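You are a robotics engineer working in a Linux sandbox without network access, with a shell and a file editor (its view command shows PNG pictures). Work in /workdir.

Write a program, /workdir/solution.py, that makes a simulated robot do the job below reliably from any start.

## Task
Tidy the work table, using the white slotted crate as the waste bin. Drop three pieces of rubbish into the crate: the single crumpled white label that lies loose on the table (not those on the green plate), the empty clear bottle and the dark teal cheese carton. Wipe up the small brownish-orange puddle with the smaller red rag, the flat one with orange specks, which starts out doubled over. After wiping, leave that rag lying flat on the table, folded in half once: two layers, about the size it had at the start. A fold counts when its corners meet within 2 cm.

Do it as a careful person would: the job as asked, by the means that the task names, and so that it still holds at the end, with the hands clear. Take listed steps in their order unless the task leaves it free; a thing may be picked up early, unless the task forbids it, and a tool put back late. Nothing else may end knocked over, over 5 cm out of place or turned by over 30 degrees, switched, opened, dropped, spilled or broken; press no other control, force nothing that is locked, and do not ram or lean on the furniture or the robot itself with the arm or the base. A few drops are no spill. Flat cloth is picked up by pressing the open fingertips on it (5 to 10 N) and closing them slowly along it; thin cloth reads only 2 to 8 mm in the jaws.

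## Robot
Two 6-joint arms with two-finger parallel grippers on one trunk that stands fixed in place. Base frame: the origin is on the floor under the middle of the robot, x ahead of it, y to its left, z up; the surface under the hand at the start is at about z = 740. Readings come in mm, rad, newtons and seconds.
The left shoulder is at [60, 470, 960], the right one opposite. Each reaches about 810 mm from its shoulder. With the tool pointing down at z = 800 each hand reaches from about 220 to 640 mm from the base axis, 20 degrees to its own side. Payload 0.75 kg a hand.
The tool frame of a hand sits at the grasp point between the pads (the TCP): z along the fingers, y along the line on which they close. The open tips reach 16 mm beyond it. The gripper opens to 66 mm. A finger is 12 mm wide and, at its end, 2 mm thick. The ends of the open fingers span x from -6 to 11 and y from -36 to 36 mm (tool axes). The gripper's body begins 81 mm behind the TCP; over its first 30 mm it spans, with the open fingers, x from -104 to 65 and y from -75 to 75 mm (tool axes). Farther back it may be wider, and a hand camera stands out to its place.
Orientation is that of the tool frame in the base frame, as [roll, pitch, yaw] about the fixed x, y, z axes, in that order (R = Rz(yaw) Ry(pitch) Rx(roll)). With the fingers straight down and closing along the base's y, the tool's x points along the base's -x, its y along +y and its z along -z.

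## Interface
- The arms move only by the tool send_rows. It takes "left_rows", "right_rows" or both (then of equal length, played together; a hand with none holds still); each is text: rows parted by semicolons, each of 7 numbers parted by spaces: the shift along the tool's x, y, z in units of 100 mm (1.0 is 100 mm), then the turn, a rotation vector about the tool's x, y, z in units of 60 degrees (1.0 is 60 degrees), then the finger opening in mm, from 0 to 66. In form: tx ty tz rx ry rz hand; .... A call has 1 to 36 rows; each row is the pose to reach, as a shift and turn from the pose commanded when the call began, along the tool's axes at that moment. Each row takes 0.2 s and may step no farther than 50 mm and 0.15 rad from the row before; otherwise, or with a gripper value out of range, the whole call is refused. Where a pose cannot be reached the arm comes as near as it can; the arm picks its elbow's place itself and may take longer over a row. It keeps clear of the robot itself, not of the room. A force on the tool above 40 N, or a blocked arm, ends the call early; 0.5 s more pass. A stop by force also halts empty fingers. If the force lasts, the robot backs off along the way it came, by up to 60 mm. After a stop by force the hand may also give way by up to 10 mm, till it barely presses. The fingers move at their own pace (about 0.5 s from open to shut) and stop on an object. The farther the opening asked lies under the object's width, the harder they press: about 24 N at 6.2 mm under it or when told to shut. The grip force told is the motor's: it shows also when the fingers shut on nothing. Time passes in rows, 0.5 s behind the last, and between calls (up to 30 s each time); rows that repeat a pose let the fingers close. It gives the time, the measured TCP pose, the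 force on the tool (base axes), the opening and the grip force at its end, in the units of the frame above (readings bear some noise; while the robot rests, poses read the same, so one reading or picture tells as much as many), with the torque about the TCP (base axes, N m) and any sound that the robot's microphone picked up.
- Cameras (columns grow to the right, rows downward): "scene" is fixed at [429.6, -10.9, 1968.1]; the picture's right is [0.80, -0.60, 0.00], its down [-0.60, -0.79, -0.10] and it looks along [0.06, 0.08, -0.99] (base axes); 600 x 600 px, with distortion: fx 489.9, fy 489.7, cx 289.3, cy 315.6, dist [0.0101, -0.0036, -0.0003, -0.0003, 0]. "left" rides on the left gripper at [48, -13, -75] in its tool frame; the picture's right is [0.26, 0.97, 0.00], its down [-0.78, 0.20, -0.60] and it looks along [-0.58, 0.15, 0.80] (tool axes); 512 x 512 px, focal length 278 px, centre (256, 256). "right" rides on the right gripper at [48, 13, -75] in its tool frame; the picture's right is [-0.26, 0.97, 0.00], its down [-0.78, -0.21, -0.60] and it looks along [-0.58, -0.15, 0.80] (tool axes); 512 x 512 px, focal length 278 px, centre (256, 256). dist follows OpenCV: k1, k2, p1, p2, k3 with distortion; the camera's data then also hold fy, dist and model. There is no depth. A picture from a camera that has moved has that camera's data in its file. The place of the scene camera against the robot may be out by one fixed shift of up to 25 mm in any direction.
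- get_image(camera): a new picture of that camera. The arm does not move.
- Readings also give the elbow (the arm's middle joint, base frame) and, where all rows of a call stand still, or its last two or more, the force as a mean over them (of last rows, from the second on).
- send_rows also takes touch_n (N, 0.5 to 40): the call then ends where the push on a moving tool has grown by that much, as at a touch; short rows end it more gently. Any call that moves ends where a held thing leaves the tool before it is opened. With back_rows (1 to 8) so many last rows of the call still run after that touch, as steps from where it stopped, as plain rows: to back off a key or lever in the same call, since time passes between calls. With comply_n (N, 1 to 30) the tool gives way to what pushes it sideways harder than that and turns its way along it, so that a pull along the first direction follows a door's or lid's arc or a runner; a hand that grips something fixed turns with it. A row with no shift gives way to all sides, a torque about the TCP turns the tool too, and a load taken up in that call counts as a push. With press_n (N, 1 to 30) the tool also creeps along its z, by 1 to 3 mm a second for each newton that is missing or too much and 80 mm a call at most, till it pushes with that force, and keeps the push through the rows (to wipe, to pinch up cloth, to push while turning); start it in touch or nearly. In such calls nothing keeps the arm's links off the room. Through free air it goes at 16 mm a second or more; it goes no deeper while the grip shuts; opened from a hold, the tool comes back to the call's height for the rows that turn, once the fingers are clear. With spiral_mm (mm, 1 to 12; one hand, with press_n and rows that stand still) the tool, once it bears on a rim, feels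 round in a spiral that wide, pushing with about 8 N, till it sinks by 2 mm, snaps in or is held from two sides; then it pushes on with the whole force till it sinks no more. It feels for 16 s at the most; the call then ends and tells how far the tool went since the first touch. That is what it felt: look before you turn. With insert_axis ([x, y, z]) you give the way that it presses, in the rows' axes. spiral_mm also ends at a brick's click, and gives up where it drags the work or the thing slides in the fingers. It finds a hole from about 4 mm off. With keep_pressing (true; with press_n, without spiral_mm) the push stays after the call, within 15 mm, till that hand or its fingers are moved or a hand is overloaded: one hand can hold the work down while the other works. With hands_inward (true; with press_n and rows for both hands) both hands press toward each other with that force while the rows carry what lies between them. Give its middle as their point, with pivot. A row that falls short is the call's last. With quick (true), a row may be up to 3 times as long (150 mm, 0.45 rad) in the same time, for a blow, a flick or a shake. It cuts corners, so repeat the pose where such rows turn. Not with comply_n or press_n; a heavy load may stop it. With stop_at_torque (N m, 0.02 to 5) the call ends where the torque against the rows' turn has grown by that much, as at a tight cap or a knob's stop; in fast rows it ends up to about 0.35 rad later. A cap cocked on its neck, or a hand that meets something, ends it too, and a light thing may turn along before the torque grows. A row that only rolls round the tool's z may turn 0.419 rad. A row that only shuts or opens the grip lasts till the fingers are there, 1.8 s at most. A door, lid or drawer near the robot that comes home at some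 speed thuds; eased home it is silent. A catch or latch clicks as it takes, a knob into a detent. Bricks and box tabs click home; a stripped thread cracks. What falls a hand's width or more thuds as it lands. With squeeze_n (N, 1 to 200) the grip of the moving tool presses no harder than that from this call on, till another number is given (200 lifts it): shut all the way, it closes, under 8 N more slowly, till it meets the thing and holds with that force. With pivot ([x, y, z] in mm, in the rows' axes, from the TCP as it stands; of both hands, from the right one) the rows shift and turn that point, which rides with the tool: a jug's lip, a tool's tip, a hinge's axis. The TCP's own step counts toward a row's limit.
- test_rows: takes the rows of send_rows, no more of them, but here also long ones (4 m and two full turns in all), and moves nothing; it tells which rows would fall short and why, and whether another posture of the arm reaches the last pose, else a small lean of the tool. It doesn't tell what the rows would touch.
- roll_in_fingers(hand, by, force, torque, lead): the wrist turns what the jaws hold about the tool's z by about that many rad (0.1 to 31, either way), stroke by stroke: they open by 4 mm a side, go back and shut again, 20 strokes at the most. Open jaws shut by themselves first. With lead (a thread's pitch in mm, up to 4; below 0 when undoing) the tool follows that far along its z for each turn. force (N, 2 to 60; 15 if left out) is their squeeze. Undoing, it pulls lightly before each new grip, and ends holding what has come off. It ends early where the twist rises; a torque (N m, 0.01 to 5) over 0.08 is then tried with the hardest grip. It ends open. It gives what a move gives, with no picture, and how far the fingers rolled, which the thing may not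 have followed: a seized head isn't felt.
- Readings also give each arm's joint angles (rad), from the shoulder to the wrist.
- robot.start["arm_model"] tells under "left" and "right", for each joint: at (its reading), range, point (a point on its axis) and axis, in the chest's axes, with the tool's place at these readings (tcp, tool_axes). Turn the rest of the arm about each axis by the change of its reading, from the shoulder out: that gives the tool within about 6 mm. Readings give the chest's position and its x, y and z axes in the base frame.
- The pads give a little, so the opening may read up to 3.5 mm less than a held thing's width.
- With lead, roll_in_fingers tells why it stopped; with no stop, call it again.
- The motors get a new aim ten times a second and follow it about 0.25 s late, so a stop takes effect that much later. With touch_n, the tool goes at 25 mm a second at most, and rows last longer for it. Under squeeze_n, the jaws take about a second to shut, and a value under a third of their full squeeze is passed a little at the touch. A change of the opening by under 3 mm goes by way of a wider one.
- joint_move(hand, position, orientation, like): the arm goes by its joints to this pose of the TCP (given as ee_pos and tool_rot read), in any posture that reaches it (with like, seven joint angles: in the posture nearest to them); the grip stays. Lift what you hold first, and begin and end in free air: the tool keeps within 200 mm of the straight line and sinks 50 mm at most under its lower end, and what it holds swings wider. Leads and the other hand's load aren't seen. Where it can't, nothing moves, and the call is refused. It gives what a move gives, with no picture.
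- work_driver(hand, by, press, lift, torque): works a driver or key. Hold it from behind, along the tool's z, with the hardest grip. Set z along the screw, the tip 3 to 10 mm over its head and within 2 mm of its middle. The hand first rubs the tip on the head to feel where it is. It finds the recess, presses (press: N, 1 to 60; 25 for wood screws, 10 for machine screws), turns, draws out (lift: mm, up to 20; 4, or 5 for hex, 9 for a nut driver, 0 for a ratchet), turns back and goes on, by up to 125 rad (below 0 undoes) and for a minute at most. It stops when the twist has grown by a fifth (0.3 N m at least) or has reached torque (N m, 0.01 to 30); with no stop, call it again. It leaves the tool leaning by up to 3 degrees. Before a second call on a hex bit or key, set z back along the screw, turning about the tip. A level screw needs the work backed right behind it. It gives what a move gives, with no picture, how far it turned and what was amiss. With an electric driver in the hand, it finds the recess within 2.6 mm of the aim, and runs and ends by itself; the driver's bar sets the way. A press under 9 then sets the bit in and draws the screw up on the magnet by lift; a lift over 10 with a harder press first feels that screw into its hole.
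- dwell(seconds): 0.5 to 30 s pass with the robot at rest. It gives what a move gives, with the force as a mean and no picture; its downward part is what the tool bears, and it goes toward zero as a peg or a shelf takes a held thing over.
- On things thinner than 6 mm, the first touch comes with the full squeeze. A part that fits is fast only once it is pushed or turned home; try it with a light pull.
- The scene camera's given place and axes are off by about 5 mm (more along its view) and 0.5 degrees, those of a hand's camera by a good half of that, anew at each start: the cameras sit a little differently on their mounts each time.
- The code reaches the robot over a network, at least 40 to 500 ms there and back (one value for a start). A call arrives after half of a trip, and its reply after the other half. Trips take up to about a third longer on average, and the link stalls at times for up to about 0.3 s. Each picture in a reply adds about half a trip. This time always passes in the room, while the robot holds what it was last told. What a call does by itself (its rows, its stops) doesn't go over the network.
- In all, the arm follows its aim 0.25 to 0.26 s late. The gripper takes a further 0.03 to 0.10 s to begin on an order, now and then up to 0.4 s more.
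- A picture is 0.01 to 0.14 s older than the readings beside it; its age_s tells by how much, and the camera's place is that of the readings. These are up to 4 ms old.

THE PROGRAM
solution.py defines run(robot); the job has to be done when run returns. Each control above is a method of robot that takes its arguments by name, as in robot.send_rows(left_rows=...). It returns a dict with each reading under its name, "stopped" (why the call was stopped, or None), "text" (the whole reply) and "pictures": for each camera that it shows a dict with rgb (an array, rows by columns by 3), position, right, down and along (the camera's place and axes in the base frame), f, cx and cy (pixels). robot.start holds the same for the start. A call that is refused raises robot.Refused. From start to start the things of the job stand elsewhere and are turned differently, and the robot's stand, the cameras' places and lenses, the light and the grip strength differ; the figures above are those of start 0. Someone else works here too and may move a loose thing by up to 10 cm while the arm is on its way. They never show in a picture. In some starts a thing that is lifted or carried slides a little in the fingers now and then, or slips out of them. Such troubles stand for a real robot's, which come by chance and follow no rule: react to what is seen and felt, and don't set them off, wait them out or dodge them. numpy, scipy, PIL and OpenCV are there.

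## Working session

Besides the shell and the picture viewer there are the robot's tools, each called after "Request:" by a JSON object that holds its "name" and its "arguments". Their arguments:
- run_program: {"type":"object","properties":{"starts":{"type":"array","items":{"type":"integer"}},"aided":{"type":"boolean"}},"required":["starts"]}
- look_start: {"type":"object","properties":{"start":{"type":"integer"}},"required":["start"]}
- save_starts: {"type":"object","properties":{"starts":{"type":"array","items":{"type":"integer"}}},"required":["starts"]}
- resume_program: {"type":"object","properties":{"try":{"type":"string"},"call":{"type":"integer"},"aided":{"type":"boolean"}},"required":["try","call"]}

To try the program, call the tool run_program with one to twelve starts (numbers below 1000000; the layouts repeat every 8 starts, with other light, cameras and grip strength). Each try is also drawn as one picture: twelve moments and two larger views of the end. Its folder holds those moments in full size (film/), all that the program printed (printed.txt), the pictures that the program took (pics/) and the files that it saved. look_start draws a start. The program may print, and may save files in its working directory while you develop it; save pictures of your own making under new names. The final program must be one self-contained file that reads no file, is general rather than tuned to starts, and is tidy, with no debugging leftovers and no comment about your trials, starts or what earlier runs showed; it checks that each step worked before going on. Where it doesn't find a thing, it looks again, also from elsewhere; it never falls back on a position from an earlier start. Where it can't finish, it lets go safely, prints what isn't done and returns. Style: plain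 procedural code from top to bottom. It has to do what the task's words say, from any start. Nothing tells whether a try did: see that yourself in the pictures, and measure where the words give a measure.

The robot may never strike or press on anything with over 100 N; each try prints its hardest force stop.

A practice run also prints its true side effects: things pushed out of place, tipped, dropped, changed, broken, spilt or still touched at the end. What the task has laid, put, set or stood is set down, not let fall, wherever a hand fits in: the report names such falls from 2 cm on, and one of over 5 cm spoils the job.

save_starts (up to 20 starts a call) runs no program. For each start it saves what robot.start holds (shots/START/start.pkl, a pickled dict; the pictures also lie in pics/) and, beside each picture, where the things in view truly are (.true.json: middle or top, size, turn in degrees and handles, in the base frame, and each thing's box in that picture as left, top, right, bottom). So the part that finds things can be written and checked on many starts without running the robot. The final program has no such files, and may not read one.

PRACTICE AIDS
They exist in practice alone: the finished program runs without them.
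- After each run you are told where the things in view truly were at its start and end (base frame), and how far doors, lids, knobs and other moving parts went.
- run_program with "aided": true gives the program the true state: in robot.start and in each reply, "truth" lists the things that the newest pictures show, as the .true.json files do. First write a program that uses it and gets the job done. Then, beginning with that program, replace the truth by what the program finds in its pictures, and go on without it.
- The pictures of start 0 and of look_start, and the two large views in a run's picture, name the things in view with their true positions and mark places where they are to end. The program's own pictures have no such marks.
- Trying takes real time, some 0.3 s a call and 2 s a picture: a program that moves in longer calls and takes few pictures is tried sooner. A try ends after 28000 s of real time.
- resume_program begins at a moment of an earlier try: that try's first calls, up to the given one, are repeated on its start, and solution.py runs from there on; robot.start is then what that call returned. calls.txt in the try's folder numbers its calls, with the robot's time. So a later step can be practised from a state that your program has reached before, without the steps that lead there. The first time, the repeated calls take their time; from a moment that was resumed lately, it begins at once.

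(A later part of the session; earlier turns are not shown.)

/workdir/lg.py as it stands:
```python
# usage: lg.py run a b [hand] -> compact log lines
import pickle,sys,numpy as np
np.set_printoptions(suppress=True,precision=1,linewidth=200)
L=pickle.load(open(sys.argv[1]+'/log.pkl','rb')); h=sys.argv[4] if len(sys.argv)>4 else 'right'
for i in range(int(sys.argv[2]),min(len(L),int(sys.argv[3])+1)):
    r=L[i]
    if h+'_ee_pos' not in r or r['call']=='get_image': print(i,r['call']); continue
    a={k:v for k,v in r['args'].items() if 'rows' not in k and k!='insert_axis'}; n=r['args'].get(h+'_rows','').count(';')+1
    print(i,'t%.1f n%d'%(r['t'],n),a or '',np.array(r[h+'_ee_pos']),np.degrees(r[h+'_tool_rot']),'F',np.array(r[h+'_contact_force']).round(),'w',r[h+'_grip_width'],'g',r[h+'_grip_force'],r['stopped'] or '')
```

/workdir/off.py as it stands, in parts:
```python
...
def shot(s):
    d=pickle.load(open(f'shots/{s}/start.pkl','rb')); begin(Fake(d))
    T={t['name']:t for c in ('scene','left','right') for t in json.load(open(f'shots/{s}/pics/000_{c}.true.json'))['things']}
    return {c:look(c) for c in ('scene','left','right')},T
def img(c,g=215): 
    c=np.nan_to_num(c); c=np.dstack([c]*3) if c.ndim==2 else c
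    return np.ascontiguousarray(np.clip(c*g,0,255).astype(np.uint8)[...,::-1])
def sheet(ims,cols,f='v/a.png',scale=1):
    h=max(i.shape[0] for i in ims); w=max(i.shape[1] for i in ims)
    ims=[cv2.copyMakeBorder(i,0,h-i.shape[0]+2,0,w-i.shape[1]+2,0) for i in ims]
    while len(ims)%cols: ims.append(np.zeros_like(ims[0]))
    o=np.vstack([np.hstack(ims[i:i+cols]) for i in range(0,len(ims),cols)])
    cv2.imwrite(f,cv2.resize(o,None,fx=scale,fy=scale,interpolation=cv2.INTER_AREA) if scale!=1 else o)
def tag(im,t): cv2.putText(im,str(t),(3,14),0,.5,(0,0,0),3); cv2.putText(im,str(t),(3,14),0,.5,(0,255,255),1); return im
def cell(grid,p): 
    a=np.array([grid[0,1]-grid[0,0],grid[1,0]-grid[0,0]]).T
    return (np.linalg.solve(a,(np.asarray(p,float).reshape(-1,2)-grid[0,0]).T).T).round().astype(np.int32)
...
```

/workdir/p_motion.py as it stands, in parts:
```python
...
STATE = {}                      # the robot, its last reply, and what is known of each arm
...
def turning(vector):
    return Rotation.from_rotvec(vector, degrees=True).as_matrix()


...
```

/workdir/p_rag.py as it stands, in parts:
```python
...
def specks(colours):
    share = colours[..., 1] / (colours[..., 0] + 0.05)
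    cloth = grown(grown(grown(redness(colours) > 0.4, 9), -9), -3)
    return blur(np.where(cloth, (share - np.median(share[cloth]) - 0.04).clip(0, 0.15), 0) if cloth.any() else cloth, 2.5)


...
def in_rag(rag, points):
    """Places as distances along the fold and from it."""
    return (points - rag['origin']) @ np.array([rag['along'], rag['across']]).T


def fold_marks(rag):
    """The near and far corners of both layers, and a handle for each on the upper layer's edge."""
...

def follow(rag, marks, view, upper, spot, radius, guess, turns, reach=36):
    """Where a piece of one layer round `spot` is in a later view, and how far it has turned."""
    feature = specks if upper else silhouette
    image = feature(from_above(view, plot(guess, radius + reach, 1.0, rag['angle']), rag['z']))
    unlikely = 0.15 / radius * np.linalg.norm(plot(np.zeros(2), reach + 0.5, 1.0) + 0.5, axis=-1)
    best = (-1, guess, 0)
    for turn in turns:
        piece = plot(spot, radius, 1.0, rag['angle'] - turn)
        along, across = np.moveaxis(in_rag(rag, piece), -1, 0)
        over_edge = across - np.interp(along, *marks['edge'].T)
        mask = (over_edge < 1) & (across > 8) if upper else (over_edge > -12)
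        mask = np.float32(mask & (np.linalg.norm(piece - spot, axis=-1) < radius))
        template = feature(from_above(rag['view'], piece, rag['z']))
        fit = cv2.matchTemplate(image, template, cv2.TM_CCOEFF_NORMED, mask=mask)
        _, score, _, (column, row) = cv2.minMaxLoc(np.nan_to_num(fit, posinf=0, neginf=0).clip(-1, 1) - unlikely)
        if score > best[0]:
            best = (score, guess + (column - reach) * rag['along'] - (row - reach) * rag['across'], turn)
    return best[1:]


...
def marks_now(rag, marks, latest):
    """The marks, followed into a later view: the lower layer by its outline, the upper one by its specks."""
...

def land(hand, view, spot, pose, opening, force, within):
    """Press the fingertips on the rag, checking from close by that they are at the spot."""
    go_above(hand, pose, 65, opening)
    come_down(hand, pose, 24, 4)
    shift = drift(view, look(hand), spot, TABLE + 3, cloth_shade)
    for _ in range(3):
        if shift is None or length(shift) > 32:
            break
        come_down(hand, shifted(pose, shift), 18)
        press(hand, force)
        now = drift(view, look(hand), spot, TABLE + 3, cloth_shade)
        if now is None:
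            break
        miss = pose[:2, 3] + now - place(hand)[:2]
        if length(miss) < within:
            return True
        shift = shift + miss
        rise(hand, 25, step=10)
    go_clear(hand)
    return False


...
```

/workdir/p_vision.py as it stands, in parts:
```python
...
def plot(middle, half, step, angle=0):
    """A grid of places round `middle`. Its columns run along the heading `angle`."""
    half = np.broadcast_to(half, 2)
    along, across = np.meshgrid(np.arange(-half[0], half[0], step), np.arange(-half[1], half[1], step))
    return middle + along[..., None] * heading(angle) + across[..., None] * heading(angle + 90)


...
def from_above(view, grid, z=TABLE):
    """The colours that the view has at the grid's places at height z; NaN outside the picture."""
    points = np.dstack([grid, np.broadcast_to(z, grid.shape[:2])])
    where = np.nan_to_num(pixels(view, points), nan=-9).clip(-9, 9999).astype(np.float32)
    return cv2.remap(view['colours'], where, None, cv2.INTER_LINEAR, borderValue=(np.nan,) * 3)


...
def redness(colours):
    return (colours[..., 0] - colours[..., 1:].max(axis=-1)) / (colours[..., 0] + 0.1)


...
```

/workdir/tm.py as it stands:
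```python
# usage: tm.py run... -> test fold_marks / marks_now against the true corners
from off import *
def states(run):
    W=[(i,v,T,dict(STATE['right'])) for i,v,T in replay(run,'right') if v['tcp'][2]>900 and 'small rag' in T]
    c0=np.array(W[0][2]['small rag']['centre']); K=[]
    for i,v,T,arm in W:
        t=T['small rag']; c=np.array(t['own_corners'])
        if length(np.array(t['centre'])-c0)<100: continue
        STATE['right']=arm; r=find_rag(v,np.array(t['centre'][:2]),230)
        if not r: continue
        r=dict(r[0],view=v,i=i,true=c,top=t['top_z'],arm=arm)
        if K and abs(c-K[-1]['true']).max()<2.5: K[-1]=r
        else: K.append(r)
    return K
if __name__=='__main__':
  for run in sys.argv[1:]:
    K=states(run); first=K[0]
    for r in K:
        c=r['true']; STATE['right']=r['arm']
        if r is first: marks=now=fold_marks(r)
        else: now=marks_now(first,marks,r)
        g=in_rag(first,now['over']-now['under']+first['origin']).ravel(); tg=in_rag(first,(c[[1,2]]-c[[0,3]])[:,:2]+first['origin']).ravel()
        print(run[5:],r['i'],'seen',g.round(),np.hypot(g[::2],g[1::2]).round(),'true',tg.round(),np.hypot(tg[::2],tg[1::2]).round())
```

Request:
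{"name": "run_program", "arguments": {"starts": [18,24,20,21], "aided": true}}

```text
start 18: the program ran to its end; ended at 109 s after 64 calls; force stops 0; side effects: none; picture: runs/024_start18/film.png
truly, at the start (base frame, mm): crumpled label middle [360.0, 250.0, 742.0], its own corners [[342.0, 270.0, 740.0], [338.0, 233.0, 742.0], [378.0, 230.0, 742.0], [382.0, 266.0, 740.0]], 100% lying open; slotted crate middle [751.0, 270.0, 812.0], turned 91.0 degrees; empty bottle middle [428.0, 197.0, 817.0], turned -171.0 degrees; cheese carton middle [320.0, 150.0, 757.0], turned -90.0 degrees; small rag middle [380.0, 30.0, 742.0], its own corners [[278.0, 26.0, 740.0], [300.0, 30.0, 743.0], [465.0, -14.0, 744.0], [446.0, -42.0, 740.0]], 69% lying open; white work table top [587.0, -34.0, 740.0], turned -90.0 degrees; bottle cap middle [428.0, 197.0, 888.0], turned -171.0 degrees; glue cap middle [461.0, -221.0, 753.0], turned -57.0 degrees; paper label middle [526.0, -125.0, 750.0], its own corners [[505.0, -142.0, 756.0], [510.0, -103.0, 756.0], [548.0, -107.0, 746.0], [543.0, -147.0, 745.0]], 100% lying open; paper label middle [542.0, -92.0, 751.0], its own corners [[557.0, -115.0, 745.0], [565.0, -76.0, 748.0], [528.0, -70.0, 762.0], [518.0, -107.0, 753.0]], 100% lying open; paper label middle [540.0, -102.0, 751.0], its own corners [[516.0, -91.0, 761.0], [552.0, -76.0, 752.0], [566.0, -113.0, 746.0], [528.0, -127.0, 749.0]], 100% lying open; paper label middle [537.0, -156.0, 748.0], its own corners [[516.0, -138.0, 753.0], [520.0, -178.0, 753.0], [559.0, -174.0, 746.0], [554.0, -134.0, 743.0]], 100% lying open; paper label middle [545.0, -169.0, 748.0], its own corners [[521.0, -154.0, 751.0], [531.0, -193.0, 753.0], [569.0, -183.0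, 746.0], [559.0, -144.0, 745.0]], 100% lying open; paper label middle [554.0, -143.0, 745.0], its own corners [[566.0, -169.0, 744.0], [529.0, -155.0, 750.0], [543.0, -118.0, 746.0], [580.0, -132.0, 743.0]], 100% lying open; paper label middle [565.0, -113.0, 745.0], its own corners [[575.0, -139.0, 744.0], [591.0, -102.0, 744.0], [554.0, -87.0, 749.0], [539.0, -124.0, 748.0]], 100% lying open; paper label middle [567.0, -119.0, 746.0], its own corners [[545.0, -137.0, 746.0], [585.0, -141.0, 744.0], [589.0, -101.0, 745.0], [549.0, -98.0, 749.0]], 100% lying open
truly, at the end (base frame, mm): crumpled label middle [360.0, 250.0, 742.0], its own corners [[342.0, 270.0, 740.0], [338.0, 233.0, 742.0], [378.0, 230.0, 742.0], [382.0, 266.0, 740.0]], 100% lying open; slotted crate middle [751.0, 270.0, 812.0], turned 91.0 degrees; empty bottle middle [428.0, 197.0, 817.0], turned -171.0 degrees; cheese carton middle [320.0, 150.0, 757.0], turned -90.0 degrees; small rag middle [323.0, -168.0, 743.0], its own corners [[225.0, -174.0, 743.0], [238.0, -166.0, 743.0], [399.0, -223.0, 744.0], [389.0, -236.0, 740.0]], 62% lying open; white work table top [587.0, -34.0, 740.0], turned -90.0 degrees; glue cap middle [461.0, -221.0, 753.0], turned -57.0 degrees; paper label middle [526.0, -125.0, 750.0], its own corners [[505.0, -142.0, 756.0], [510.0, -103.0, 756.0], [548.0, -107.0, 746.0], [543.0, -147.0, 745.0]], 100% lying open; paper label middle [537.0, -156.0, 748.0], its own corners [[516.0, -138.0, 753.0], [520.0, -178.0, 753.0], [559.0, -174.0, 746.0], [554.0, -134.0, 743.0]], 100% lying open; paper label middle [540.0, -102.0, 751.0], its own corners [[516.0, -91.0, 761.0], [552.0, -76.0, 752.0], [566.0, -113.0, 746.0], [528.0, -127.0, 749.0]], 100% lying open; paper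 label middle [545.0, -169.0, 748.0], its own corners [[521.0, -154.0, 751.0], [531.0, -193.0, 753.0], [569.0, -183.0, 746.0], [559.0, -144.0, 745.0]], 100% lying open; paper label middle [542.0, -92.0, 751.0], its own corners [[557.0, -115.0, 745.0], [565.0, -76.0, 748.0], [528.0, -70.0, 762.0], [518.0, -107.0, 753.0]], 100% lying open; paper label middle [553.0, -182.0, 749.0], its own corners [[565.0, -157.0, 746.0], [528.0, -169.0, 752.0], [542.0, -206.0, 757.0], [578.0, -195.0, 746.0]], 100% lying open; paper label middle [554.0, -143.0, 745.0], its own corners [[566.0, -169.0, 744.0], [529.0, -155.0, 750.0], [543.0, -118.0, 746.0], [580.0, -132.0, 743.0]], 100% lying open; paper label middle [556.0, -187.0, 748.0], its own corners [[583.0, -194.0, 744.0], [562.0, -160.0, 743.0], [529.0, -181.0, 751.0], [551.0, -215.0, 753.0]], 100% lying open; paper label middle [565.0, -113.0, 745.0], its own corners [[575.0, -139.0, 744.0], [591.0, -102.0, 744.0], [554.0, -87.0, 749.0], [539.0, -124.0, 748.0]], 100% lying open
['w 1.4 g 23.5', '1']
TRUE [ 11. -10.   8. -15.] = [15. 17.] top 759 open 0.62 calls 65 cpu 6

start 24: the program ran to its end; ended at 96 s after 63 calls; force stops 0; side effects: none; picture: runs/024_start24/film.png
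truly, at the start (base frame, mm): crumpled label middle [360.0, 200.0, 742.0], its own corners [[342.0, 220.0, 740.0], [338.0, 183.0, 742.0], [378.0, 180.0, 742.0], [382.0, 216.0, 740.0]], 100% lying open; slotted crate middle [785.0, 331.0, 812.0], turned -6.0 degrees; empty bottle middle [432.0, 248.0, 817.0], turned -44.0 degrees; cheese carton middle [320.0, 100.0, 757.0], turned -90.0 degrees; small rag middle [380.0, -20.0, 742.0], its own corners [[278.0, -24.0, 740.0], [300.0, -20.0, 743.0], [465.0, -64.0, 744.0], [446.0, -92.0, 740.0]], 69% lying open; white work table top [587.0, -84.0, 740.0], turned -90.0 degrees; bottle cap middle [432.0, 248.0, 888.0], turned -44.0 degrees; glue cap middle [461.0, -271.0, 753.0], turned -57.0 degrees; paper label middle [526.0, -175.0, 750.0], its own corners [[505.0, -192.0, 756.0], [510.0, -153.0, 756.0], [548.0, -157.0, 746.0], [543.0, -197.0, 745.0]], 100% lying open; paper label middle [542.0, -142.0, 751.0], its own corners [[557.0, -165.0, 745.0], [565.0, -126.0, 748.0], [528.0, -120.0, 762.0], [518.0, -157.0, 753.0]], 100% lying open; paper label middle [540.0, -152.0, 751.0], its own corners [[516.0, -141.0, 761.0], [552.0, -126.0, 752.0], [566.0, -163.0, 746.0], [528.0, -177.0, 749.0]], 100% lying open; paper label middle [537.0, -206.0, 748.0], its own corners [[516.0, -188.0, 753.0], [520.0, -228.0, 753.0], [559.0, -224.0, 746.0], [554.0, -184.0, 743.0]], 100% lying open; paper label middle [545.0, -219.0, 748.0], its own corners [[521.0, -204.0, 751.0], [531.0, -243.0, 753.0], [569.0, -233.0, 746.0], [559.0, -194.0, 745.0]], 100% lying open; paper label middle [554.0, -193.0, 745.0], its own corners [[566.0, -219.0, 744.0], [529.0, -205.0, 750.0], [543.0, -168.0, 746.0], [580.0, -182.0, 743.0]], 100% lying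 open; paper label middle [565.0, -163.0, 745.0], its own corners [[575.0, -189.0, 744.0], [591.0, -152.0, 744.0], [554.0, -137.0, 749.0], [539.0, -174.0, 748.0]], 100% lying open; paper label middle [581.0, -115.0, 750.0], its own corners [[608.0, -107.0, 750.0], [573.0, -89.0, 759.0], [554.0, -123.0, 751.0], [589.0, -141.0, 743.0]], 100% lying open
truly, at the end (base frame, mm): crumpled label middle [360.0, 200.0, 742.0], its own corners [[342.0, 220.0, 740.0], [338.0, 183.0, 742.0], [378.0, 180.0, 742.0], [382.0, 216.0, 740.0]], 100% lying open; slotted crate middle [785.0, 331.0, 812.0], turned -6.0 degrees; empty bottle middle [432.0, 248.0, 817.0], turned -44.0 degrees; cheese carton middle [320.0, 100.0, 757.0], turned -90.0 degrees; small rag middle [328.0, -225.0, 743.0], its own corners [[231.0, -229.0, 743.0], [242.0, -220.0, 743.0], [399.0, -287.0, 744.0], [396.0, -289.0, 740.0]], 61% lying open; white work table top [587.0, -84.0, 740.0], turned -90.0 degrees; glue cap middle [461.0, -271.0, 753.0], turned -57.0 degrees; paper label middle [526.0, -175.0, 750.0], its own corners [[505.0, -192.0, 756.0], [510.0, -153.0, 756.0], [548.0, -157.0, 746.0], [543.0, -197.0, 745.0]], 100% lying open; paper label middle [537.0, -206.0, 748.0], its own corners [[516.0, -188.0, 753.0], [520.0, -228.0, 753.0], [559.0, -224.0, 746.0], [554.0, -184.0, 743.0]], 100% lying open; paper label middle [545.0, -219.0, 748.0], its own corners [[521.0, -204.0, 751.0], [531.0, -243.0, 753.0], [569.0, -233.0, 746.0], [559.0, -194.0, 745.0]], 100% lying open; paper label middle [540.0, -152.0, 751.0], its own corners [[516.0, -141.0, 761.0], [552.0, -126.0, 752.0], [566.0, -163.0, 746.0], [528.0, -177.0, 749.0]], 100% lying open; paper label middle [542.0, -142.0, 751.0], its own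 corners [[557.0, -165.0, 745.0], [565.0, -126.0, 748.0], [528.0, -120.0, 762.0], [518.0, -157.0, 753.0]], 100% lying open; paper label middle [553.0, -232.0, 749.0], its own corners [[565.0, -207.0, 746.0], [528.0, -219.0, 752.0], [542.0, -256.0, 757.0], [578.0, -245.0, 746.0]], 100% lying open; paper label middle [556.0, -237.0, 748.0], its own corners [[583.0, -244.0, 744.0], [562.0, -210.0, 743.0], [529.0, -231.0, 751.0], [551.0, -265.0, 753.0]], 100% lying open; paper label middle [554.0, -193.0, 745.0], its own corners [[566.0, -219.0, 744.0], [529.0, -205.0, 750.0], [543.0, -168.0, 746.0], [580.0, -182.0, 743.0]], 100% lying open; paper label middle [570.0, -221.0, 745.0], its own corners [[575.0, -249.0, 747.0], [598.0, -216.0, 743.0], [565.0, -193.0, 744.0], [543.0, -226.0, 749.0]], 100% lying open
['w 1.1 g 28.2', '1']
TRUE [  9. -11.   3.  -2.] = [14.  5.] top 758 open 0.61 calls 64 cpu 5

start 20: the program ran to its end; ended at 165 s after 107 calls; force stops 0; side effects: none; picture: runs/024_start20/film.png
truly, at the start (base frame, mm): crumpled label middle [360.0, 350.0, 742.0], its own corners [[342.0, 370.0, 740.0], [338.0, 334.0, 742.0], [378.0, 330.0, 742.0], [382.0, 366.0, 740.0]], 100% lying open; slotted crate middle [716.0, 372.0, 812.0], turned -90.0 degrees; empty bottle middle [411.0, 251.0, 817.0], turned 167.0 degrees; cheese carton middle [320.0, 250.0, 757.0], turned -90.0 degrees; small rag middle [380.0, 130.0, 742.0], its own corners [[278.0, 126.0, 740.0], [300.0, 130.0, 743.0], [465.0, 86.0, 744.0], [446.0, 58.0, 740.0]], 69% lying open; white work table top [588.0, 67.0, 740.0], turned -90.0 degrees; bottle cap middle [411.0, 251.0, 888.0], turned 167.0 degrees; large rag middle [320.0, -370.0, 751.0], its own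 corners [[279.0, -273.0, 740.0], [336.0, -466.0, 740.0], [389.0, -445.0, 740.0], [337.0, -270.0, 740.0]], 43% lying open; paper strip middle [551.0, -281.0, 740.0], its own corners [[562.0, -274.0, 741.0], [522.0, -284.0, 740.0], [524.0, -290.0, 740.0], [578.0, -281.0, 741.0]], 100% lying open; label sheet middle [701.0, -394.0, 741.0], its own corners [[560.0, -267.0, 740.0], [530.0, -475.0, 740.0], [840.0, -520.0, 746.0], [870.0, -313.0, 751.0]], 100% lying open; paper strip middle [706.0, -343.0, 741.0], its own corners [[593.0, -338.0, 741.0], [593.0, -341.0, 741.0], [815.0, -360.0, 744.0], [767.0, -340.0, 741.0]], 100% lying open
truly, at the end (base frame, mm): crumpled label middle [360.0, 350.0, 742.0], its own corners [[342.0, 370.0, 740.0], [338.0, 334.0, 742.0], [378.0, 330.0, 742.0], [382.0, 366.0, 740.0]], 100% lying open; slotted crate middle [716.0, 372.0, 812.0], turned -90.0 degrees; empty bottle middle [411.0, 251.0, 817.0], turned 167.0 degrees; cheese carton middle [320.0, 250.0, 757.0], turned -90.0 degrees; small rag middle [327.0, -85.0, 744.0], its own corners [[234.0, -99.0, 742.0], [246.0, -94.0, 742.0], [406.0, -139.0, 744.0], [393.0, -144.0, 740.0]], 58% lying open; white work table top [588.0, 67.0, 740.0], turned -90.0 degrees; glue cap middle [461.0, -121.0, 753.0], turned -56.0 degrees; paper label middle [526.0, -25.0, 750.0], its own corners [[505.0, -42.0, 756.0], [510.0, -2.0, 756.0], [548.0, -7.0, 746.0], [543.0, -47.0, 745.0]], 100% lying open; paper label middle [537.0, -56.0, 748.0], its own corners [[516.0, -38.0, 753.0], [520.0, -78.0, 753.0], [559.0, -73.0, 746.0], [554.0, -34.0, 743.0]], 100% lying open; paper label middle [545.0, -68.0, 748.0], its own corners [[521.0, -54.0, 751.0], [531.0, -92.0, 753.0], [569.0, -83.0, 746.0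], [559.0, -44.0, 745.0]], 100% lying open; paper label middle [540.0, -1.0, 751.0], its own corners [[516.0, 9.0, 761.0], [552.0, 24.0, 752.0], [566.0, -12.0, 746.0], [528.0, -27.0, 749.0]], 100% lying open; paper label middle [542.0, 9.0, 751.0], its own corners [[557.0, -15.0, 745.0], [565.0, 24.0, 748.0], [528.0, 31.0, 762.0], [518.0, -7.0, 753.0]], 100% lying open; paper label middle [553.0, -82.0, 749.0], its own corners [[565.0, -57.0, 746.0], [528.0, -69.0, 752.0], [542.0, -106.0, 757.0], [578.0, -94.0, 746.0]], 100% lying open; paper label middle [556.0, -87.0, 748.0], its own corners [[583.0, -93.0, 744.0], [562.0, -60.0, 743.0], [529.0, -81.0, 751.0], [551.0, -115.0, 753.0]], 100% lying open; paper label middle [554.0, -43.0, 745.0], its own corners [[566.0, -69.0, 744.0], [529.0, -55.0, 750.0], [543.0, -17.0, 746.0], [580.0, -32.0, 743.0]], 100% lying open; paper label middle [570.0, -71.0, 745.0], its own corners [[575.0, -99.0, 747.0], [598.0, -66.0, 743.0], [565.0, -43.0, 744.0], [543.0, -76.0, 749.0]], 100% lying open
['None', 'w 1.2 g 33.7', '1']
TRUE [12. -6. 13. -6.] = [13. 14.] top 759 open 0.58 calls 108 cpu 9

start 21: the program ran to its end; ended at 162 s after 99 calls; force stops 0; side effects: none; picture: runs/024_start21/film.png
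truly, at the start (base frame, mm): crumpled label middle [360.0, 200.0, 742.0], its own corners [[342.0, 220.0, 740.0], [338.0, 183.0, 742.0], [378.0, 180.0, 742.0], [382.0, 216.0, 740.0]], 100% lying open; slotted crate middle [708.0, 359.0, 812.0], turned -61.0 degrees; empty bottle middle [521.0, 8.0, 817.0], turned 78.0 degrees; cheese carton middle [320.0, 100.0, 757.0], turned -90.0 degrees; small rag middle [380.0, -20.0, 742.0], its own corners [[278.0, -24.0, 740.0], [300.0, -20.0, 743.0], [465.0, -64.0, 744.0], [446.0, -92.0, 740.0]], 69% lying open; white work table top [587.0, -84.0, 740.0], turned -90.0 degrees; bottle cap middle [521.0, 8.0, 888.0], turned 78.0 degrees; glue cap middle [461.0, -271.0, 753.0], turned -57.0 degrees; paper label middle [526.0, -175.0, 750.0], its own corners [[505.0, -192.0, 756.0], [510.0, -153.0, 756.0], [548.0, -157.0, 746.0], [543.0, -197.0, 745.0]], 100% lying open; paper label middle [540.0, -152.0, 751.0], its own corners [[516.0, -141.0, 761.0], [552.0, -126.0, 752.0], [566.0, -163.0, 746.0], [528.0, -177.0, 749.0]], 100% lying open; paper label middle [542.0, -142.0, 751.0], its own corners [[557.0, -165.0, 745.0], [565.0, -126.0, 748.0], [528.0, -120.0, 762.0], [518.0, -157.0, 753.0]], 100% lying open
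truly, at the end (base frame, mm): crumpled label middle [360.0, 200.0, 742.0], its own corners [[342.0, 220.0, 740.0], [338.0, 183.0, 742.0], [378.0, 180.0, 742.0], [382.0, 216.0, 740.0]], 100% lying open; slotted crate middle [708.0, 359.0, 812.0], turned -61.0 degrees; empty bottle middle [521.0, 8.0, 817.0], turned 78.0 degrees; cheese carton middle [320.0, 100.0, 757.0], turned -90.0 degrees; small rag middle [329.0, -225.0, 743.0], its own corners [[234.0, -227.0, 745.0], [244.0, -221.0, 744.0], [397.0, -290.0, 744.0], [392.0, -292.0, 740.0]], 59% lying open; white work table top [587.0, -84.0, 740.0], turned -90.0 degrees; glue cap middle [461.0, -271.0, 753.0], turned -57.0 degrees; paper label middle [526.0, -175.0, 750.0], its own corners [[505.0, -192.0, 756.0], [510.0, -153.0, 756.0], [548.0, -157.0, 746.0], [543.0, -197.0, 745.0]], 100% lying open; paper label middle [537.0, -206.0, 748.0], its own corners [[516.0, -188.0, 753.0], [520.0, -228.0, 753.0], [559.0, -224.0, 746.0], [554.0, -184.0, 743.0]], 100% lying open; bottle cap middle [521.0, 8.0, 888.0], turned 78.0 degrees; paper label middle [545.0, -219.0, 748.0], its own corners [[521.0, -204.0, 751.0], [531.0, -243.0, 753.0], [569.0, -233.0, 746.0], [559.0, -194.0, 745.0]], 100% lying open; paper label middle [540.0, -152.0, 751.0], its own corners [[516.0, -141.0, 761.0], [552.0, -126.0, 752.0], [566.0, -163.0, 746.0], [528.0, -177.0, 749.0]], 100% lying open; paper label middle [542.0, -142.0, 751.0], its own corners [[557.0, -165.0, 745.0], [565.0, -126.0, 748.0], [528.0, -120.0, 762.0], [518.0, -157.0, 753.0]], 100% lying open; paper label middle [553.0, -232.0, 749.0], its own corners [[565.0, -207.0, 746.0], [528.0, -219.0, 752.0], [542.0, -256.0, 757.0], [578.0, -245.0, 746.0]], 100% lying open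; paper label middle [556.0, -237.0, 748.0], its own corners [[583.0, -244.0, 744.0], [562.0, -210.0, 743.0], [529.0, -231.0, 751.0], [551.0, -265.0, 753.0]], 100% lying open; paper label middle [554.0, -193.0, 745.0], its own corners [[566.0, -219.0, 744.0], [529.0, -205.0, 750.0], [543.0, -168.0, 746.0], [580.0, -182.0, 743.0]], 100% lying open
[' w 1.4 g 0.1', '0', 'w 1.4 g 20.3', '1']
TRUE [ 9. -8.  5. -3.] = [12.  7.] top 756 open 0.59 calls 100 cpu 9
```

```bash
cd /workdir; python3 fp.py runs/024_* | cut -c1-150; for s in 18 24 20 21; do grep -E "marks" runs/024_start$s/note.txt | cut -c1-120; done; grep -E "drift|land" runs/024_start20/note.txt runs/024_start21/note.txt | cut -c1-100
```

```text
024_start18 53 at [90. 39.] w 1.4 path -3,5,7 -5,6,10 -8,10,8 -9,12,8
     shut [ 6. 10.  6.  6.  0.  0.  0.  0.] z [ 8. 14.  4.  0.] top 756.0
     pull [ 6. 12. -4.  7. -6. 11.  0.  0.] z [ 3. 24.  4.  0.] top 767.0
     free [ 4.  9. -5.  6. -7. 16.  0.  0.] z [3. 3. 4. 0.] top 759.0
024_start20 96 at [94. 33.] w 1.2 path 1,7,6 -4,12,8 -8,14,7 -9,13,7
     shut [ 7. 11.  6.  8.  3. -1.  1. -0.] z [16. 17.  4.  0.] top 761.0
     pull [ 9. 25.  7. 23. -5. 20.  1. -0.] z [4. 6. 4. 0.] top 766.0
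     free [ 5. 15. -5. 13. -9. 25.  1. -0.] z [2. 2. 4. 0.] top 759.0
024_start21 67 at [89. 41.] w 1.4 path 
     shut [ 7. 12.  6. 11.  0.  0.  0.  0.] z [9. 9. 5. 0.] top 754.0
     pull [ 7. 12.  6. 11.  0.  0.  0.  0.] z [9. 9. 5. 0.] top 754.0
     free [ 3.  4.  2.  5.  1.  2. -0.  2.] z [3. 4. 4. 0.] top 751.0
024_start21 88 at [94. 39.] w 1.4 path -1,3,12 -4,5,11 -8,9,9 -9,11,8
     shut [ 7. 10.  8.  9.  3. -2.  0.  0.] z [15. 15.  5.  0.] top 760.0
     pull [ 4. 10. -5.  8. -9. 26.  0.  0.] z [ 8. 20.  4.  0.] top 764.0
     free [  4.  10.  -8.  10. -10.  28.   0.   0.] z [5. 4. 4. 0.] top 756.0
024_start24 51 at [93. 40.] w 1.1 path -3,4,12 -5,7,12 -8,11,8 -9,12,7 -10,13,7
     shut [ 7. 12.  6.  9.  2. -0.  1. -0.] z [ 8. 13.  5.  0.] top 756.0
     pull [ 5. 14. -6.  9. -9. 25.  1. -0.] z [ 3. 19.  4.  0.] top 764.0
     free [  4.  11.  -8.   8. -10.  28.   1.  -0.] z [3. 3. 4. 0.] top 758.0
34 t60 fold_marks() -> seen [23. 31.] TRUE [ 21.  -8.  14. -30.] = [23. 34.] top 751 open 0.67
64 t109 marks_now() -> seen [17. 10.] TRUE [ 11. -10.   8. -15.] = [15. 17.] top 759 open 0.62
32 t50 fold_marks() -> seen [23. 34.] TRUE [ 21.  -8.  14. -31.] = [23. 34.] top 751 open 0.68
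63 t96 marks_now() -> seen [14.  1.] TRUE [  9. -11.   3.  -2.] = [14.  5.] top 758 open 0.61
38 t57 fold_marks() -> seen [23. 35.] TRUE [ 21.  -7.  13. -30.] = [22. 33.] top 751 open 0.69
72 t108 marks_now() -> seen [22. 33.] TRUE [ 20.  -7.  19. -32.] = [21. 37.] top 755 open 0.66
107 t165 marks_now() -> seen [14.  2.] TRUE [12. -6. 13. -6.] = [13. 14.] top 759 open 0.58
36 t57 fold_marks() -> seen [23. 35.] TRUE [ 21.  -8.  14. -31.] = [23. 34.] top 751 open 0.68
73 t120 marks_now() -> seen [22. 35.] TRUE [ 19.  -8.  15. -31.] = [20. 34.] top 751 open 0.66
99 t162 marks_now() -> seen [13.  1.] TRUE [ 9. -8.  5. -3.] = [12.  7.] top 756 open 0.59
runs/024_start20/note.txt:25 t35 drift() -> [ 0.  -6.5] 
runs/024_start20/note.txt:30 t43 drift() -> [ 2.  -3.5] 
runs/024_start20/note.txt:30 t43 land(right) -> True 
runs/024_start20/note.txt:44 t67 drift() -> [ 2. -8.] 
runs/024_start20/note.txt:49 t75 drift() -> [ 2.  -7.5] 
runs/024_start20/note.txt:58 t88 drift() -> [ 3.5 -9. ] 
runs/024_start20/note.txt:65 t98 drift() -> [  7. -13.] 
runs/024_start20/note.txt:70 t105 land(right) -> False 
runs/024_start20/note.txt:76 t117 drift() -> [ 2.  -9.5] 
runs/024_start20/note.txt:81 t125 drift() -> [-1. -7.] 
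runs/024_start20/note.txt:88 t135 drift() -> [  3. -11.] 
runs/024_start20/note.txt:95 t145 drift() -> [  4.5 -13. ] 
runs/024_start20/note.txt:95 t145 land(right) -> True 
runs/024_start21/note.txt:21 t34 drift() -> [ 3.5 -2.5] 
runs/024_start21/note.txt:28 t44 drift() -> [ 5.5 -0.5] 
runs/024_start21/note.txt:28 t44 land(right) -> True 
runs/024_start21/note.txt:42 t66 drift() -> [-1. -5.] 
runs/024_start21/note.txt:50 t78 drift() -> [-1. -4.] 
runs/024_start21/note.txt:58 t90 drift() -> [-2.5 -0.5] 
runs/024_start21/note.txt:66 t102 drift() -> [-3.  1.] 
runs/024_start21/note.txt:66 t102 land(right) -> True 
runs/024_start21/note.txt:77 t129 drift() -> [ 0.5 -6.5] 
runs/024_start21/note.txt:87 t144 drift() -> [ 0.5 -6. ] 
runs/024_start21/note.txt:87 t144 land(right) -> True 
```

```bash
cd /workdir && cat > tv.py <<'E'
# usage: tv.py run... -> last rag view of each run with seen (yellow over/cyan under) and true (green/blue) corners
from tm import *
ims=[]
for run in sys.argv[1:]:
    K=states(run); first=K[0]; STATE['right']=first['arm']; marks=fold_marks(first)
    for r in (first,K[-1]):
        STATE['right']=r['arm']; now=marks if r is first else marks_now(first,marks,r)
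        g=plot(r['middle'],(125,62),.4,r['angle']); C=from_above(r['view'],g,743); R=C[...,0]; med=np.nanmedian(R[redness(C)>.4]); im=img(np.dstack([(R/med-.45)/.9]*3),255); im[~(redness(C)>.25)]=(120,60,0)
        c=r['true'][:,:2]; off=now['under'][1]-c[3]
        for p,col in [(now['over'],(0,255,255)),(now['under'],(255,255,0)),(c[[1,2]]+off,(0,255,0)),(c[[0,3]]+off,(0,0,255))]:
            for q in cell(g,p): cv2.circle(im,tuple(q),3,col,-1)
        ims.append(tag(im,run[5:]))
sheet(ims,2)
E
python3 tv.py runs/024_*; python3 lg.py runs/024_start20 39 70 | cut -c1-130
```

```text
39 t61.2 n13  [312.  -64.  956.3] [-173.2    0.6  179.1] F [ -9. -17.  -5.] w 19.8 g 0.0 
40 t62.9 n5  [296.2 -65.4 833.2] [-173.5    0.7  178.9] F [2. 3. 5.] w 19.8 g 0.1 
41 t64.4 n4  [308.5 -61.9 788.1] [-172.8    0.4  178.8] F [ -8. -13.   4.] w 19.8 g 0.0 
42 t65.5 n2  [297.3 -68.7 807.3] [-172.     0.1  179. ] F [ 9. 14. -6.] w 19.8 g 0.0 
43 t67.0 n4  [309.1 -62.1 779.3] [-172.8    0.4  178.8] F [ -8. -14.   3.] w 19.8 g 0.0 
44 get_image
45 t68.5 n2  [300.  -75.  801.3] [-172.1    0.1  178.9] F [ 9. 14. -7.] w 19.8 g 0.1 
46 t70.0 n4  [313.1 -69.1 774.8] [-172.8    0.4  178.7] F [ -8. -12.   5.] w 19.8 g 0.0 
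47 t72.3 n8 {'press_n': 3} [314.3 -68.  760.7] [-173.     0.5  178.9] F [ -6. -11.   7.] w 19.6 g 0.0 
48 t74.6 n8 {'press_n': 3} [314.9 -67.5 760.5] [-173.1    0.6  178.9] F [-6. -8.  8.] w 19.3 g 0.1 
49 get_image
50 t75.9 n1  [316.1 -67.2 760.4] [-173.4    0.7  179.2] F [-1.  5. 10.] w 19.3 g 0.0 
51 t77.6 n5  [314.8 -76.1 787.1] [-171.3   -0.3  178.9] F [-0.  0. -9.] w 19.8 g 0.1 
52 t78.7 n2  [295.8 -77.1 810.8] [-171.9    0.1  179. ] F [ 9. 15. -6.] w 19.8 g 0.1 
53 t80.2 n4  [308.6 -70.9 783.7] [-172.8    0.4  178.7] F [ -8. -13.   4.] w 19.8 g 0.0 
54 t81.3 n2  [296.2 -77.2 800.5] [-172.     0.1  179. ] F [ 9. 13. -7.] w 19.8 g 0.1 
55 t82.9 n4  [308.7 -71.7 774. ] [-172.8    0.4  178.7] F [ -8. -12.   5.] w 19.8 g 0.1 
56 t85.2 n8 {'press_n': 3} [309.8 -70.4 760.8] [-173.     0.5  178.9] F [ -8. -13.   9.] w 19.3 g 0.1 
57 t87.5 n8 {'press_n': 3} [310.2 -70.  760.7] [-173.1    0.6  178.9] F [-6. -9.  8.] w 19.6 g 0.1 
58 get_image
59 t88.8 n1  [311.1 -69.5 760.4] [-173.4    0.7  179.3] F [ 3. 11. 10.] w 19.3 g 0.1 
60 t90.5 n5  [310.8 -79.1 788. ] [-171.4   -0.3  178.8] F [ 2.  2. -8.] w 19.8 g 0.1 
61 t91.4 n1  [298.2 -77.7 800.4] [-171.9    0.1  179. ] F [ 9. 14. -7.] w 19.8 g 0.1 
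62 t93.0 n4  [312.3 -71.1 774.2] [-172.8    0.4  178.7] F [ -7. -12.   4.] w 19.8 g 0.0 
63 t95.3 n8 {'press_n': 3} [314.  -69.5 760.6] [-173.2    0.6  178.8] F [-4. -7.  6.] w 19.6 g 0.1 
64 t97.6 n8 {'press_n': 3} [314.2 -69.2 760.4] [-173.2    0.6  178.8] F [-4. -6.  8.] w 19.3 g 0.0 
65 get_image
66 t98.9 n1  [315.2 -69.2 760.6] [-173.4    0.6  179.3] F [-1.  7. 10.] w 19.6 g 0.1 
67 t100.6 n5  [314.2 -79.2 787.5] [-171.3   -0.4  178.9] F [-1. -1. -9.] w 19.8 g 0.1 
68 t101.5 n1  [314.6 -85.7 791.8] [-171.6   -0.3  178.8] F [ 9. 16. -5.] w 19.8 g 0.0 
69 t102.8 n3  [314.3 -88.6 815.5] [-171.3   -0.3  178.9] F [-1. -1. -8.] w 19.8 g 0.1 
70 t104.7 n6  [316.4 -84.6 954.3] [-171.4   -0.3  178.6] F [ 1. -1. -8.] w 19.8 g 0.0 
```

View /workdir/v/a.png

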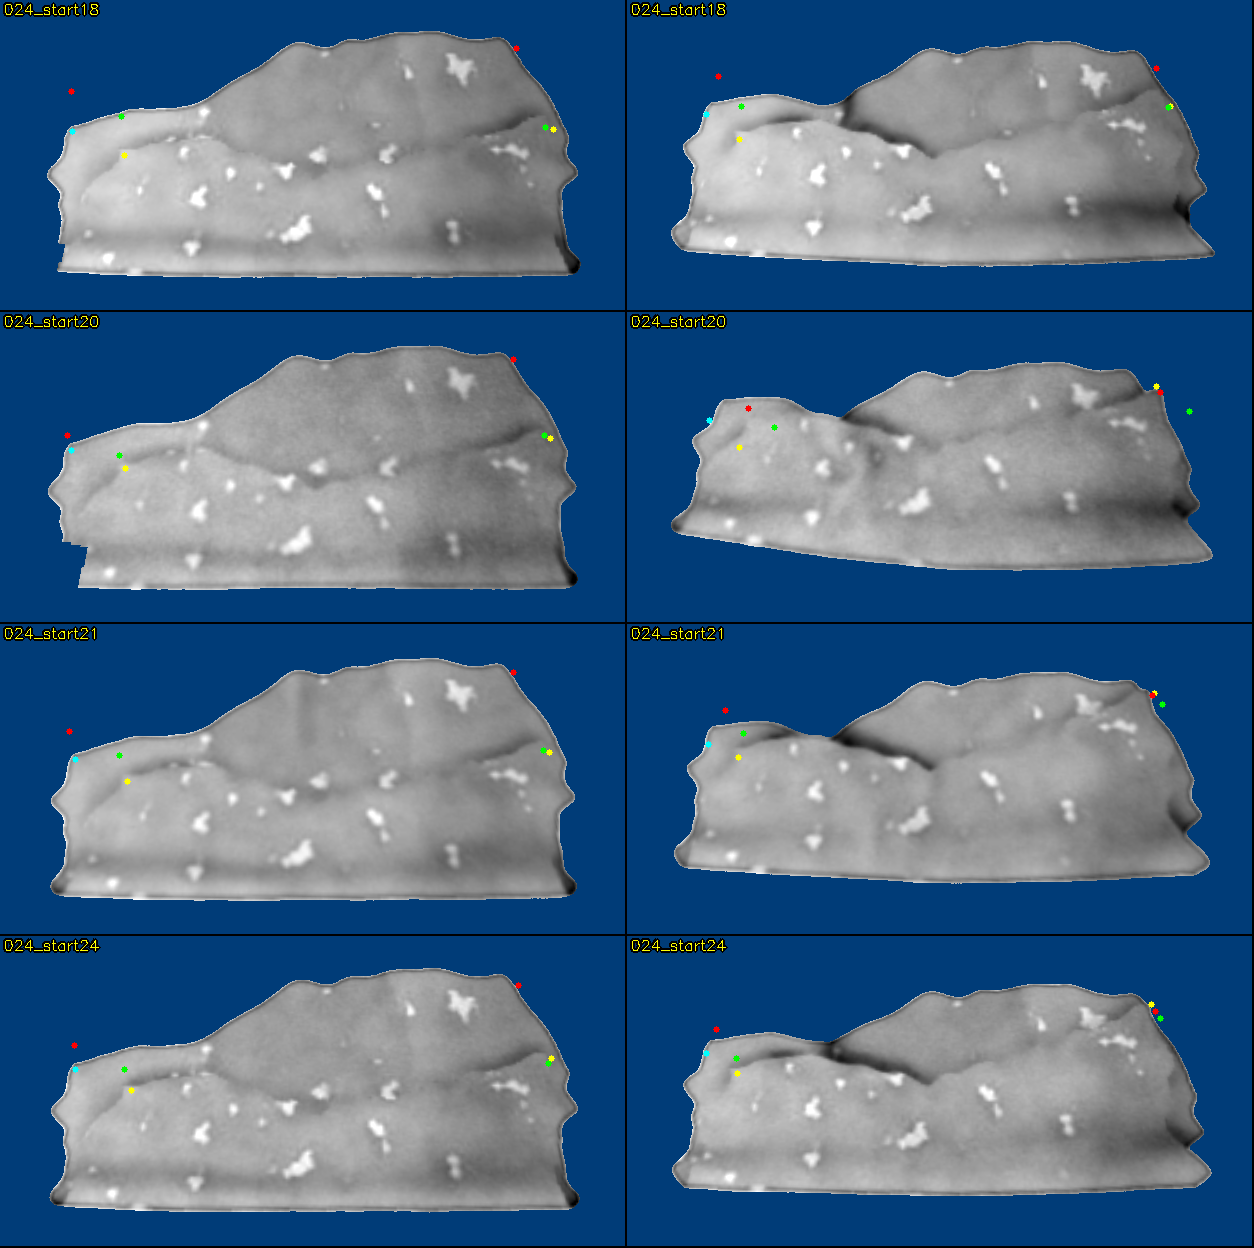

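```bash
cd /workdir && cat > tm2.py <<'E'
# usage: tm2.py -> error statistics of marks_now on cached rag states (first three states of each run)
from tm import *
import os
def load(runs):
    D=pickle.load(open('rag_cache.pkl','rb')) if os.path.exists('rag_cache.pkl') else {}
    n=len(D)
    for r in runs:
        if r not in D:
            try: D[r]=states(r)[:3]
            except Exception as e: D[r]=[]
    if len(D)>n: pickle.dump(D,open('rag_cache.pkl','wb'))
    return D
if __name__=='__main__':
  D=load(sorted(glob.glob('runs/02[1-9]_*')+glob.glob('runs/03[0-9]_*'))); shot(0); E=[]
  for run,K in D.items():
    if len(K)<2: continue
    first=K[0]; STATE['right']=first['arm']; marks=fold_marks(first)
    for r in K[1:]:
        c=r['true']; STATE['right']=r['arm']; now=marks_now(first,marks,r)
        g=in_rag(first,now['over']-now['under']+first['origin']).ravel(); tg=in_rag(first,(c[[1,2]]-c[[0,3]])[:,:2]+first['origin']).ravel()
        E.append(g-tg)
        if len(sys.argv)>1: print(run[5:],r['i'],'err',(g-tg).round(),'seen',np.hypot(g[::2],g[1::2]).round(),'true',np.hypot(tg[::2],tg[1::2]).round())
  E=np.array(E); print(len(E),'mean',E.mean(0),'sd',E.std(0),'max',abs(E).max(0))
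E
time python3 tm2.py
python3 - <<'E'
s=open('/workdir/p_rag.py').read()
a=s.index('def follow('); b=s.index('def land(')
s=s[:a]+'''def follow(rag, marks, view, feature, band, spot, radius, guess, turns, reach=36):
    """Where a piece of the rag round `spot` is in a later view, and how far it has turned.

    The piece is cut to a band of distances beyond the upper layer's edge.
    """
    image = feature(from_above(view, plot(guess, radius + reach, 1.0, rag['angle']), rag['z']))
    unlikely = 0.15 / radius * np.linalg.norm(plot(np.zeros(2), reach + 0.5, 1.0) + 0.5, axis=-1)
    best = (-1, guess, 0)
    for turn in turns:
        piece = plot(spot, radius, 1.0, rag['angle'] - turn)
        along, across = np.moveaxis(in_rag(rag, piece), -1, 0)
        over_edge = across - np.interp(along, *marks['edge'].T)
        mask = (over_edge > band[0]) & (over_edge < band[1]) & (across > 8)
        mask = np.float32(mask & (np.linalg.norm(piece - spot, axis=-1) < radius))
        template = feature(from_above(rag['view'], piece, rag['z']))
        fit = cv2.matchTemplate(image, template, cv2.TM_CCOEFF_NORMED, mask=mask)
        _, score, _, (column, row) = cv2.minMaxLoc(np.nan_to_num(fit, posinf=0, neginf=0).clip(-1, 1) - unlikely)
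        if score > best[0]:
            best = (score, guess + (column - reach) * rag['along'] - (row - reach) * rag['across'], turn)
    return best[1:]


def carried(points, old, new, turn):
    return new + (np.array(points) - old) @ turning([0, 0, turn])[:2, :2].T


def marks_now(rag, marks, latest):
    """The marks, followed into a later view: the lower layer by its outline, the upper one by its specks.

    Each layer is matched as a whole first, and then piece by piece, since it bends.
    """
    view, middle, flap = latest['view'], marks['under'].mean(axis=0), marks['over'].mean(axis=0)
    guess = middle + latest['centre'] - rag['centre']
    at, turn = follow(rag, marks, view, silhouette, (-12, 99), middle, 125, guess, np.arange(-30, 30.1, 1.5))
    under = [follow(rag, marks, view, silhouette, band, spot, radius, guess, turn + np.arange(-12, 13, 2), 20)[0]
             for spot, guess, band, radius
             in zip(marks['under'], carried(marks['under'], middle, at, turn), (B0, B1), (R0, R1))]
    guess = carried(flap, middle, at, turn) + 8 * rag['across']
    at, turn = follow(rag, marks, view, specks, (-99, 1), flap, 110, guess, turn + np.arange(-20, 11, 2))
    spots = [*marks['over'], *marks['handles']]
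    places, turns = zip(*(follow(rag, marks, view, specks, (-99, 1), spot, 52, guess, turn + np.arange(-15, 16, 3))
                          for spot, guess in zip(spots, carried(spots, flap, at, turn))))
    return {'under': np.array(under), 'over': np.array(places[:2]), 'handles': places[2:],
            'headings': marks['headings'] + turns[2:]}


'''+s[b:]
open('/workdir/p_rag.py','w').write(s)
E
for p in "(-40,99),(15,99),35,70" "(-40,99),(22,99),25,95" "(-40,99),(8,99),50,50"; do echo "$p"; cp p_rag.py /tmp/pr.py; echo "B0,B1,R0,R1=$p" >> p_rag.py; python3 tm2.py; cp /tmp/pr.py p_rag.py; done
```

```text
25 mean [ 5.   4.  -3.3  4.2] sd [4.2 4.5 4.4 4.6] max [14.1 12.4 14.2 15.4]
(-40,99),(15,99),35,70
25 mean [ 4.9  3.4 -3.1  3.8] sd [4.1 4.  4.3 3.9] max [13.4 10.3 14.2 14.4]
(-40,99),(22,99),25,95
25 mean [ 4.6  3.3 -1.4  1.4] sd [3.5 3.8 3.1 2.2] max [11.8 10.4 10.5  6.1]
(-40,99),(8,99),50,50
25 mean [ 2.6  1.9 -3.3  4.3] sd [2.6 4.2 4.4 4.5] max [10.1  9.9 14.2 15.4]
real	1m16.263s
user	1m14.135s
sys	0m2.025s
```

```bash
cd /workdir && for p in "(-40,99),(26,99),50,105" "(-25,99),(22,99),62,95"; do echo "$p"; cp p_rag.py /tmp/pr.py; echo "B0,B1,R0,R1=$p" >> p_rag.py; python3 tm2.py v | tail -$([ "$p" = "(-40,99),(26,99),50,105" ] && echo 26 || echo 1); cp /tmp/pr.py p_rag.py; done
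```

```text
(-40,99),(26,99),50,105
021_start0 57 err [ 4.  2. -6.  1.] seen [15.  6.] true [14.  0.]
021_start1 75 err [ 2.  6.  1. -1.] seen [17. 19.] true [20. 18.]
021_start1 98 err [ 0.  4.  2. -1.] seen [19. 12.] true [21. 11.]
021_start3 70 err [ 1. -0. -6.  4.] seen [12.  3.] true [11.  4.]
021_start4 68 err [ 3.  3.  1. -0.] seen [22. 25.] true [19. 24.]
021_start4 99 err [ 0.  1. -0. -2.] seen [20. 24.] true [19. 23.]
022_start4 162 err [ 3.  1. -0. -2.] seen [20.  6.] true [20.  4.]
022_start4 186 err [ 4.  4. -2.  1.] seen [16.  5.] true [19.  6.]
022_start5 210 err [ 3.  3. -5.  4.] seen [15.  2.] true [15.  5.]
022_start6 144 err [10. 10. -3.  3.] seen [16.  2.] true [13.  3.]
022_start7 148 err [4. 0. 0. 1.] seen [15.  2.] true [13.  3.]
023_start18 174 err [ 2.  6.  1. -1.] seen [18. 34.] true [21. 33.]
023_start18 204 err [2. 5. 1. 1.] seen [18. 36.] true [21. 37.]
023_start20 188 err [ 3.  0. -1.  0.] seen [18.  9.] true [16.  8.]
023_start20 218 err [ 0. -5. -0.  0.] seen [18.  9.] true [14.  8.]
023_start21 219 err [-1.  0.  3.  2.] seen [20. 31.] true [21. 32.]
023_start21 249 err [3. 3. 0. 1.] seen [14.  2.] true [14.  2.]
023_start24 169 err [3. 6. 0. 0.] seen [21. 35.] true [21. 36.]
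023_start24 191 err [ 7.  5. -4.  5.] seen [23. 32.] true [21. 38.]
024_start18 64 err [ 2.  1.  2. -2.] seen [16. 18.] true [15. 16.]
024_start20 72 err [-1. -9. -3.  3.] seen [25. 33.] true [21. 37.]
024_start20 107 err [-4. -8. -8.  5.] seen [17.  4.] true [13. 14.]
024_start21 73 err [ 3.  4.  1. -0.] seen [22. 35.] true [20. 34.]
024_start21 99 err [ 3.  2. -3.  3.] seen [13.  2.] true [12.  5.]
024_start24 63 err [ 4.  3. -4.  4.] seen [14.  2.] true [14.  4.]
25 mean [ 2.6  1.9 -1.3  1.3] sd [2.6 4.2 2.8 2.1] max [10.1  9.9  8.5  5.4]
(-25,99),(22,99),62,95
25 mean [ 2.6  2.1 -1.4  1.4] sd [2.5 4.2 3.1 2.2] max [ 9.1  9.1 10.5  6.1]
```

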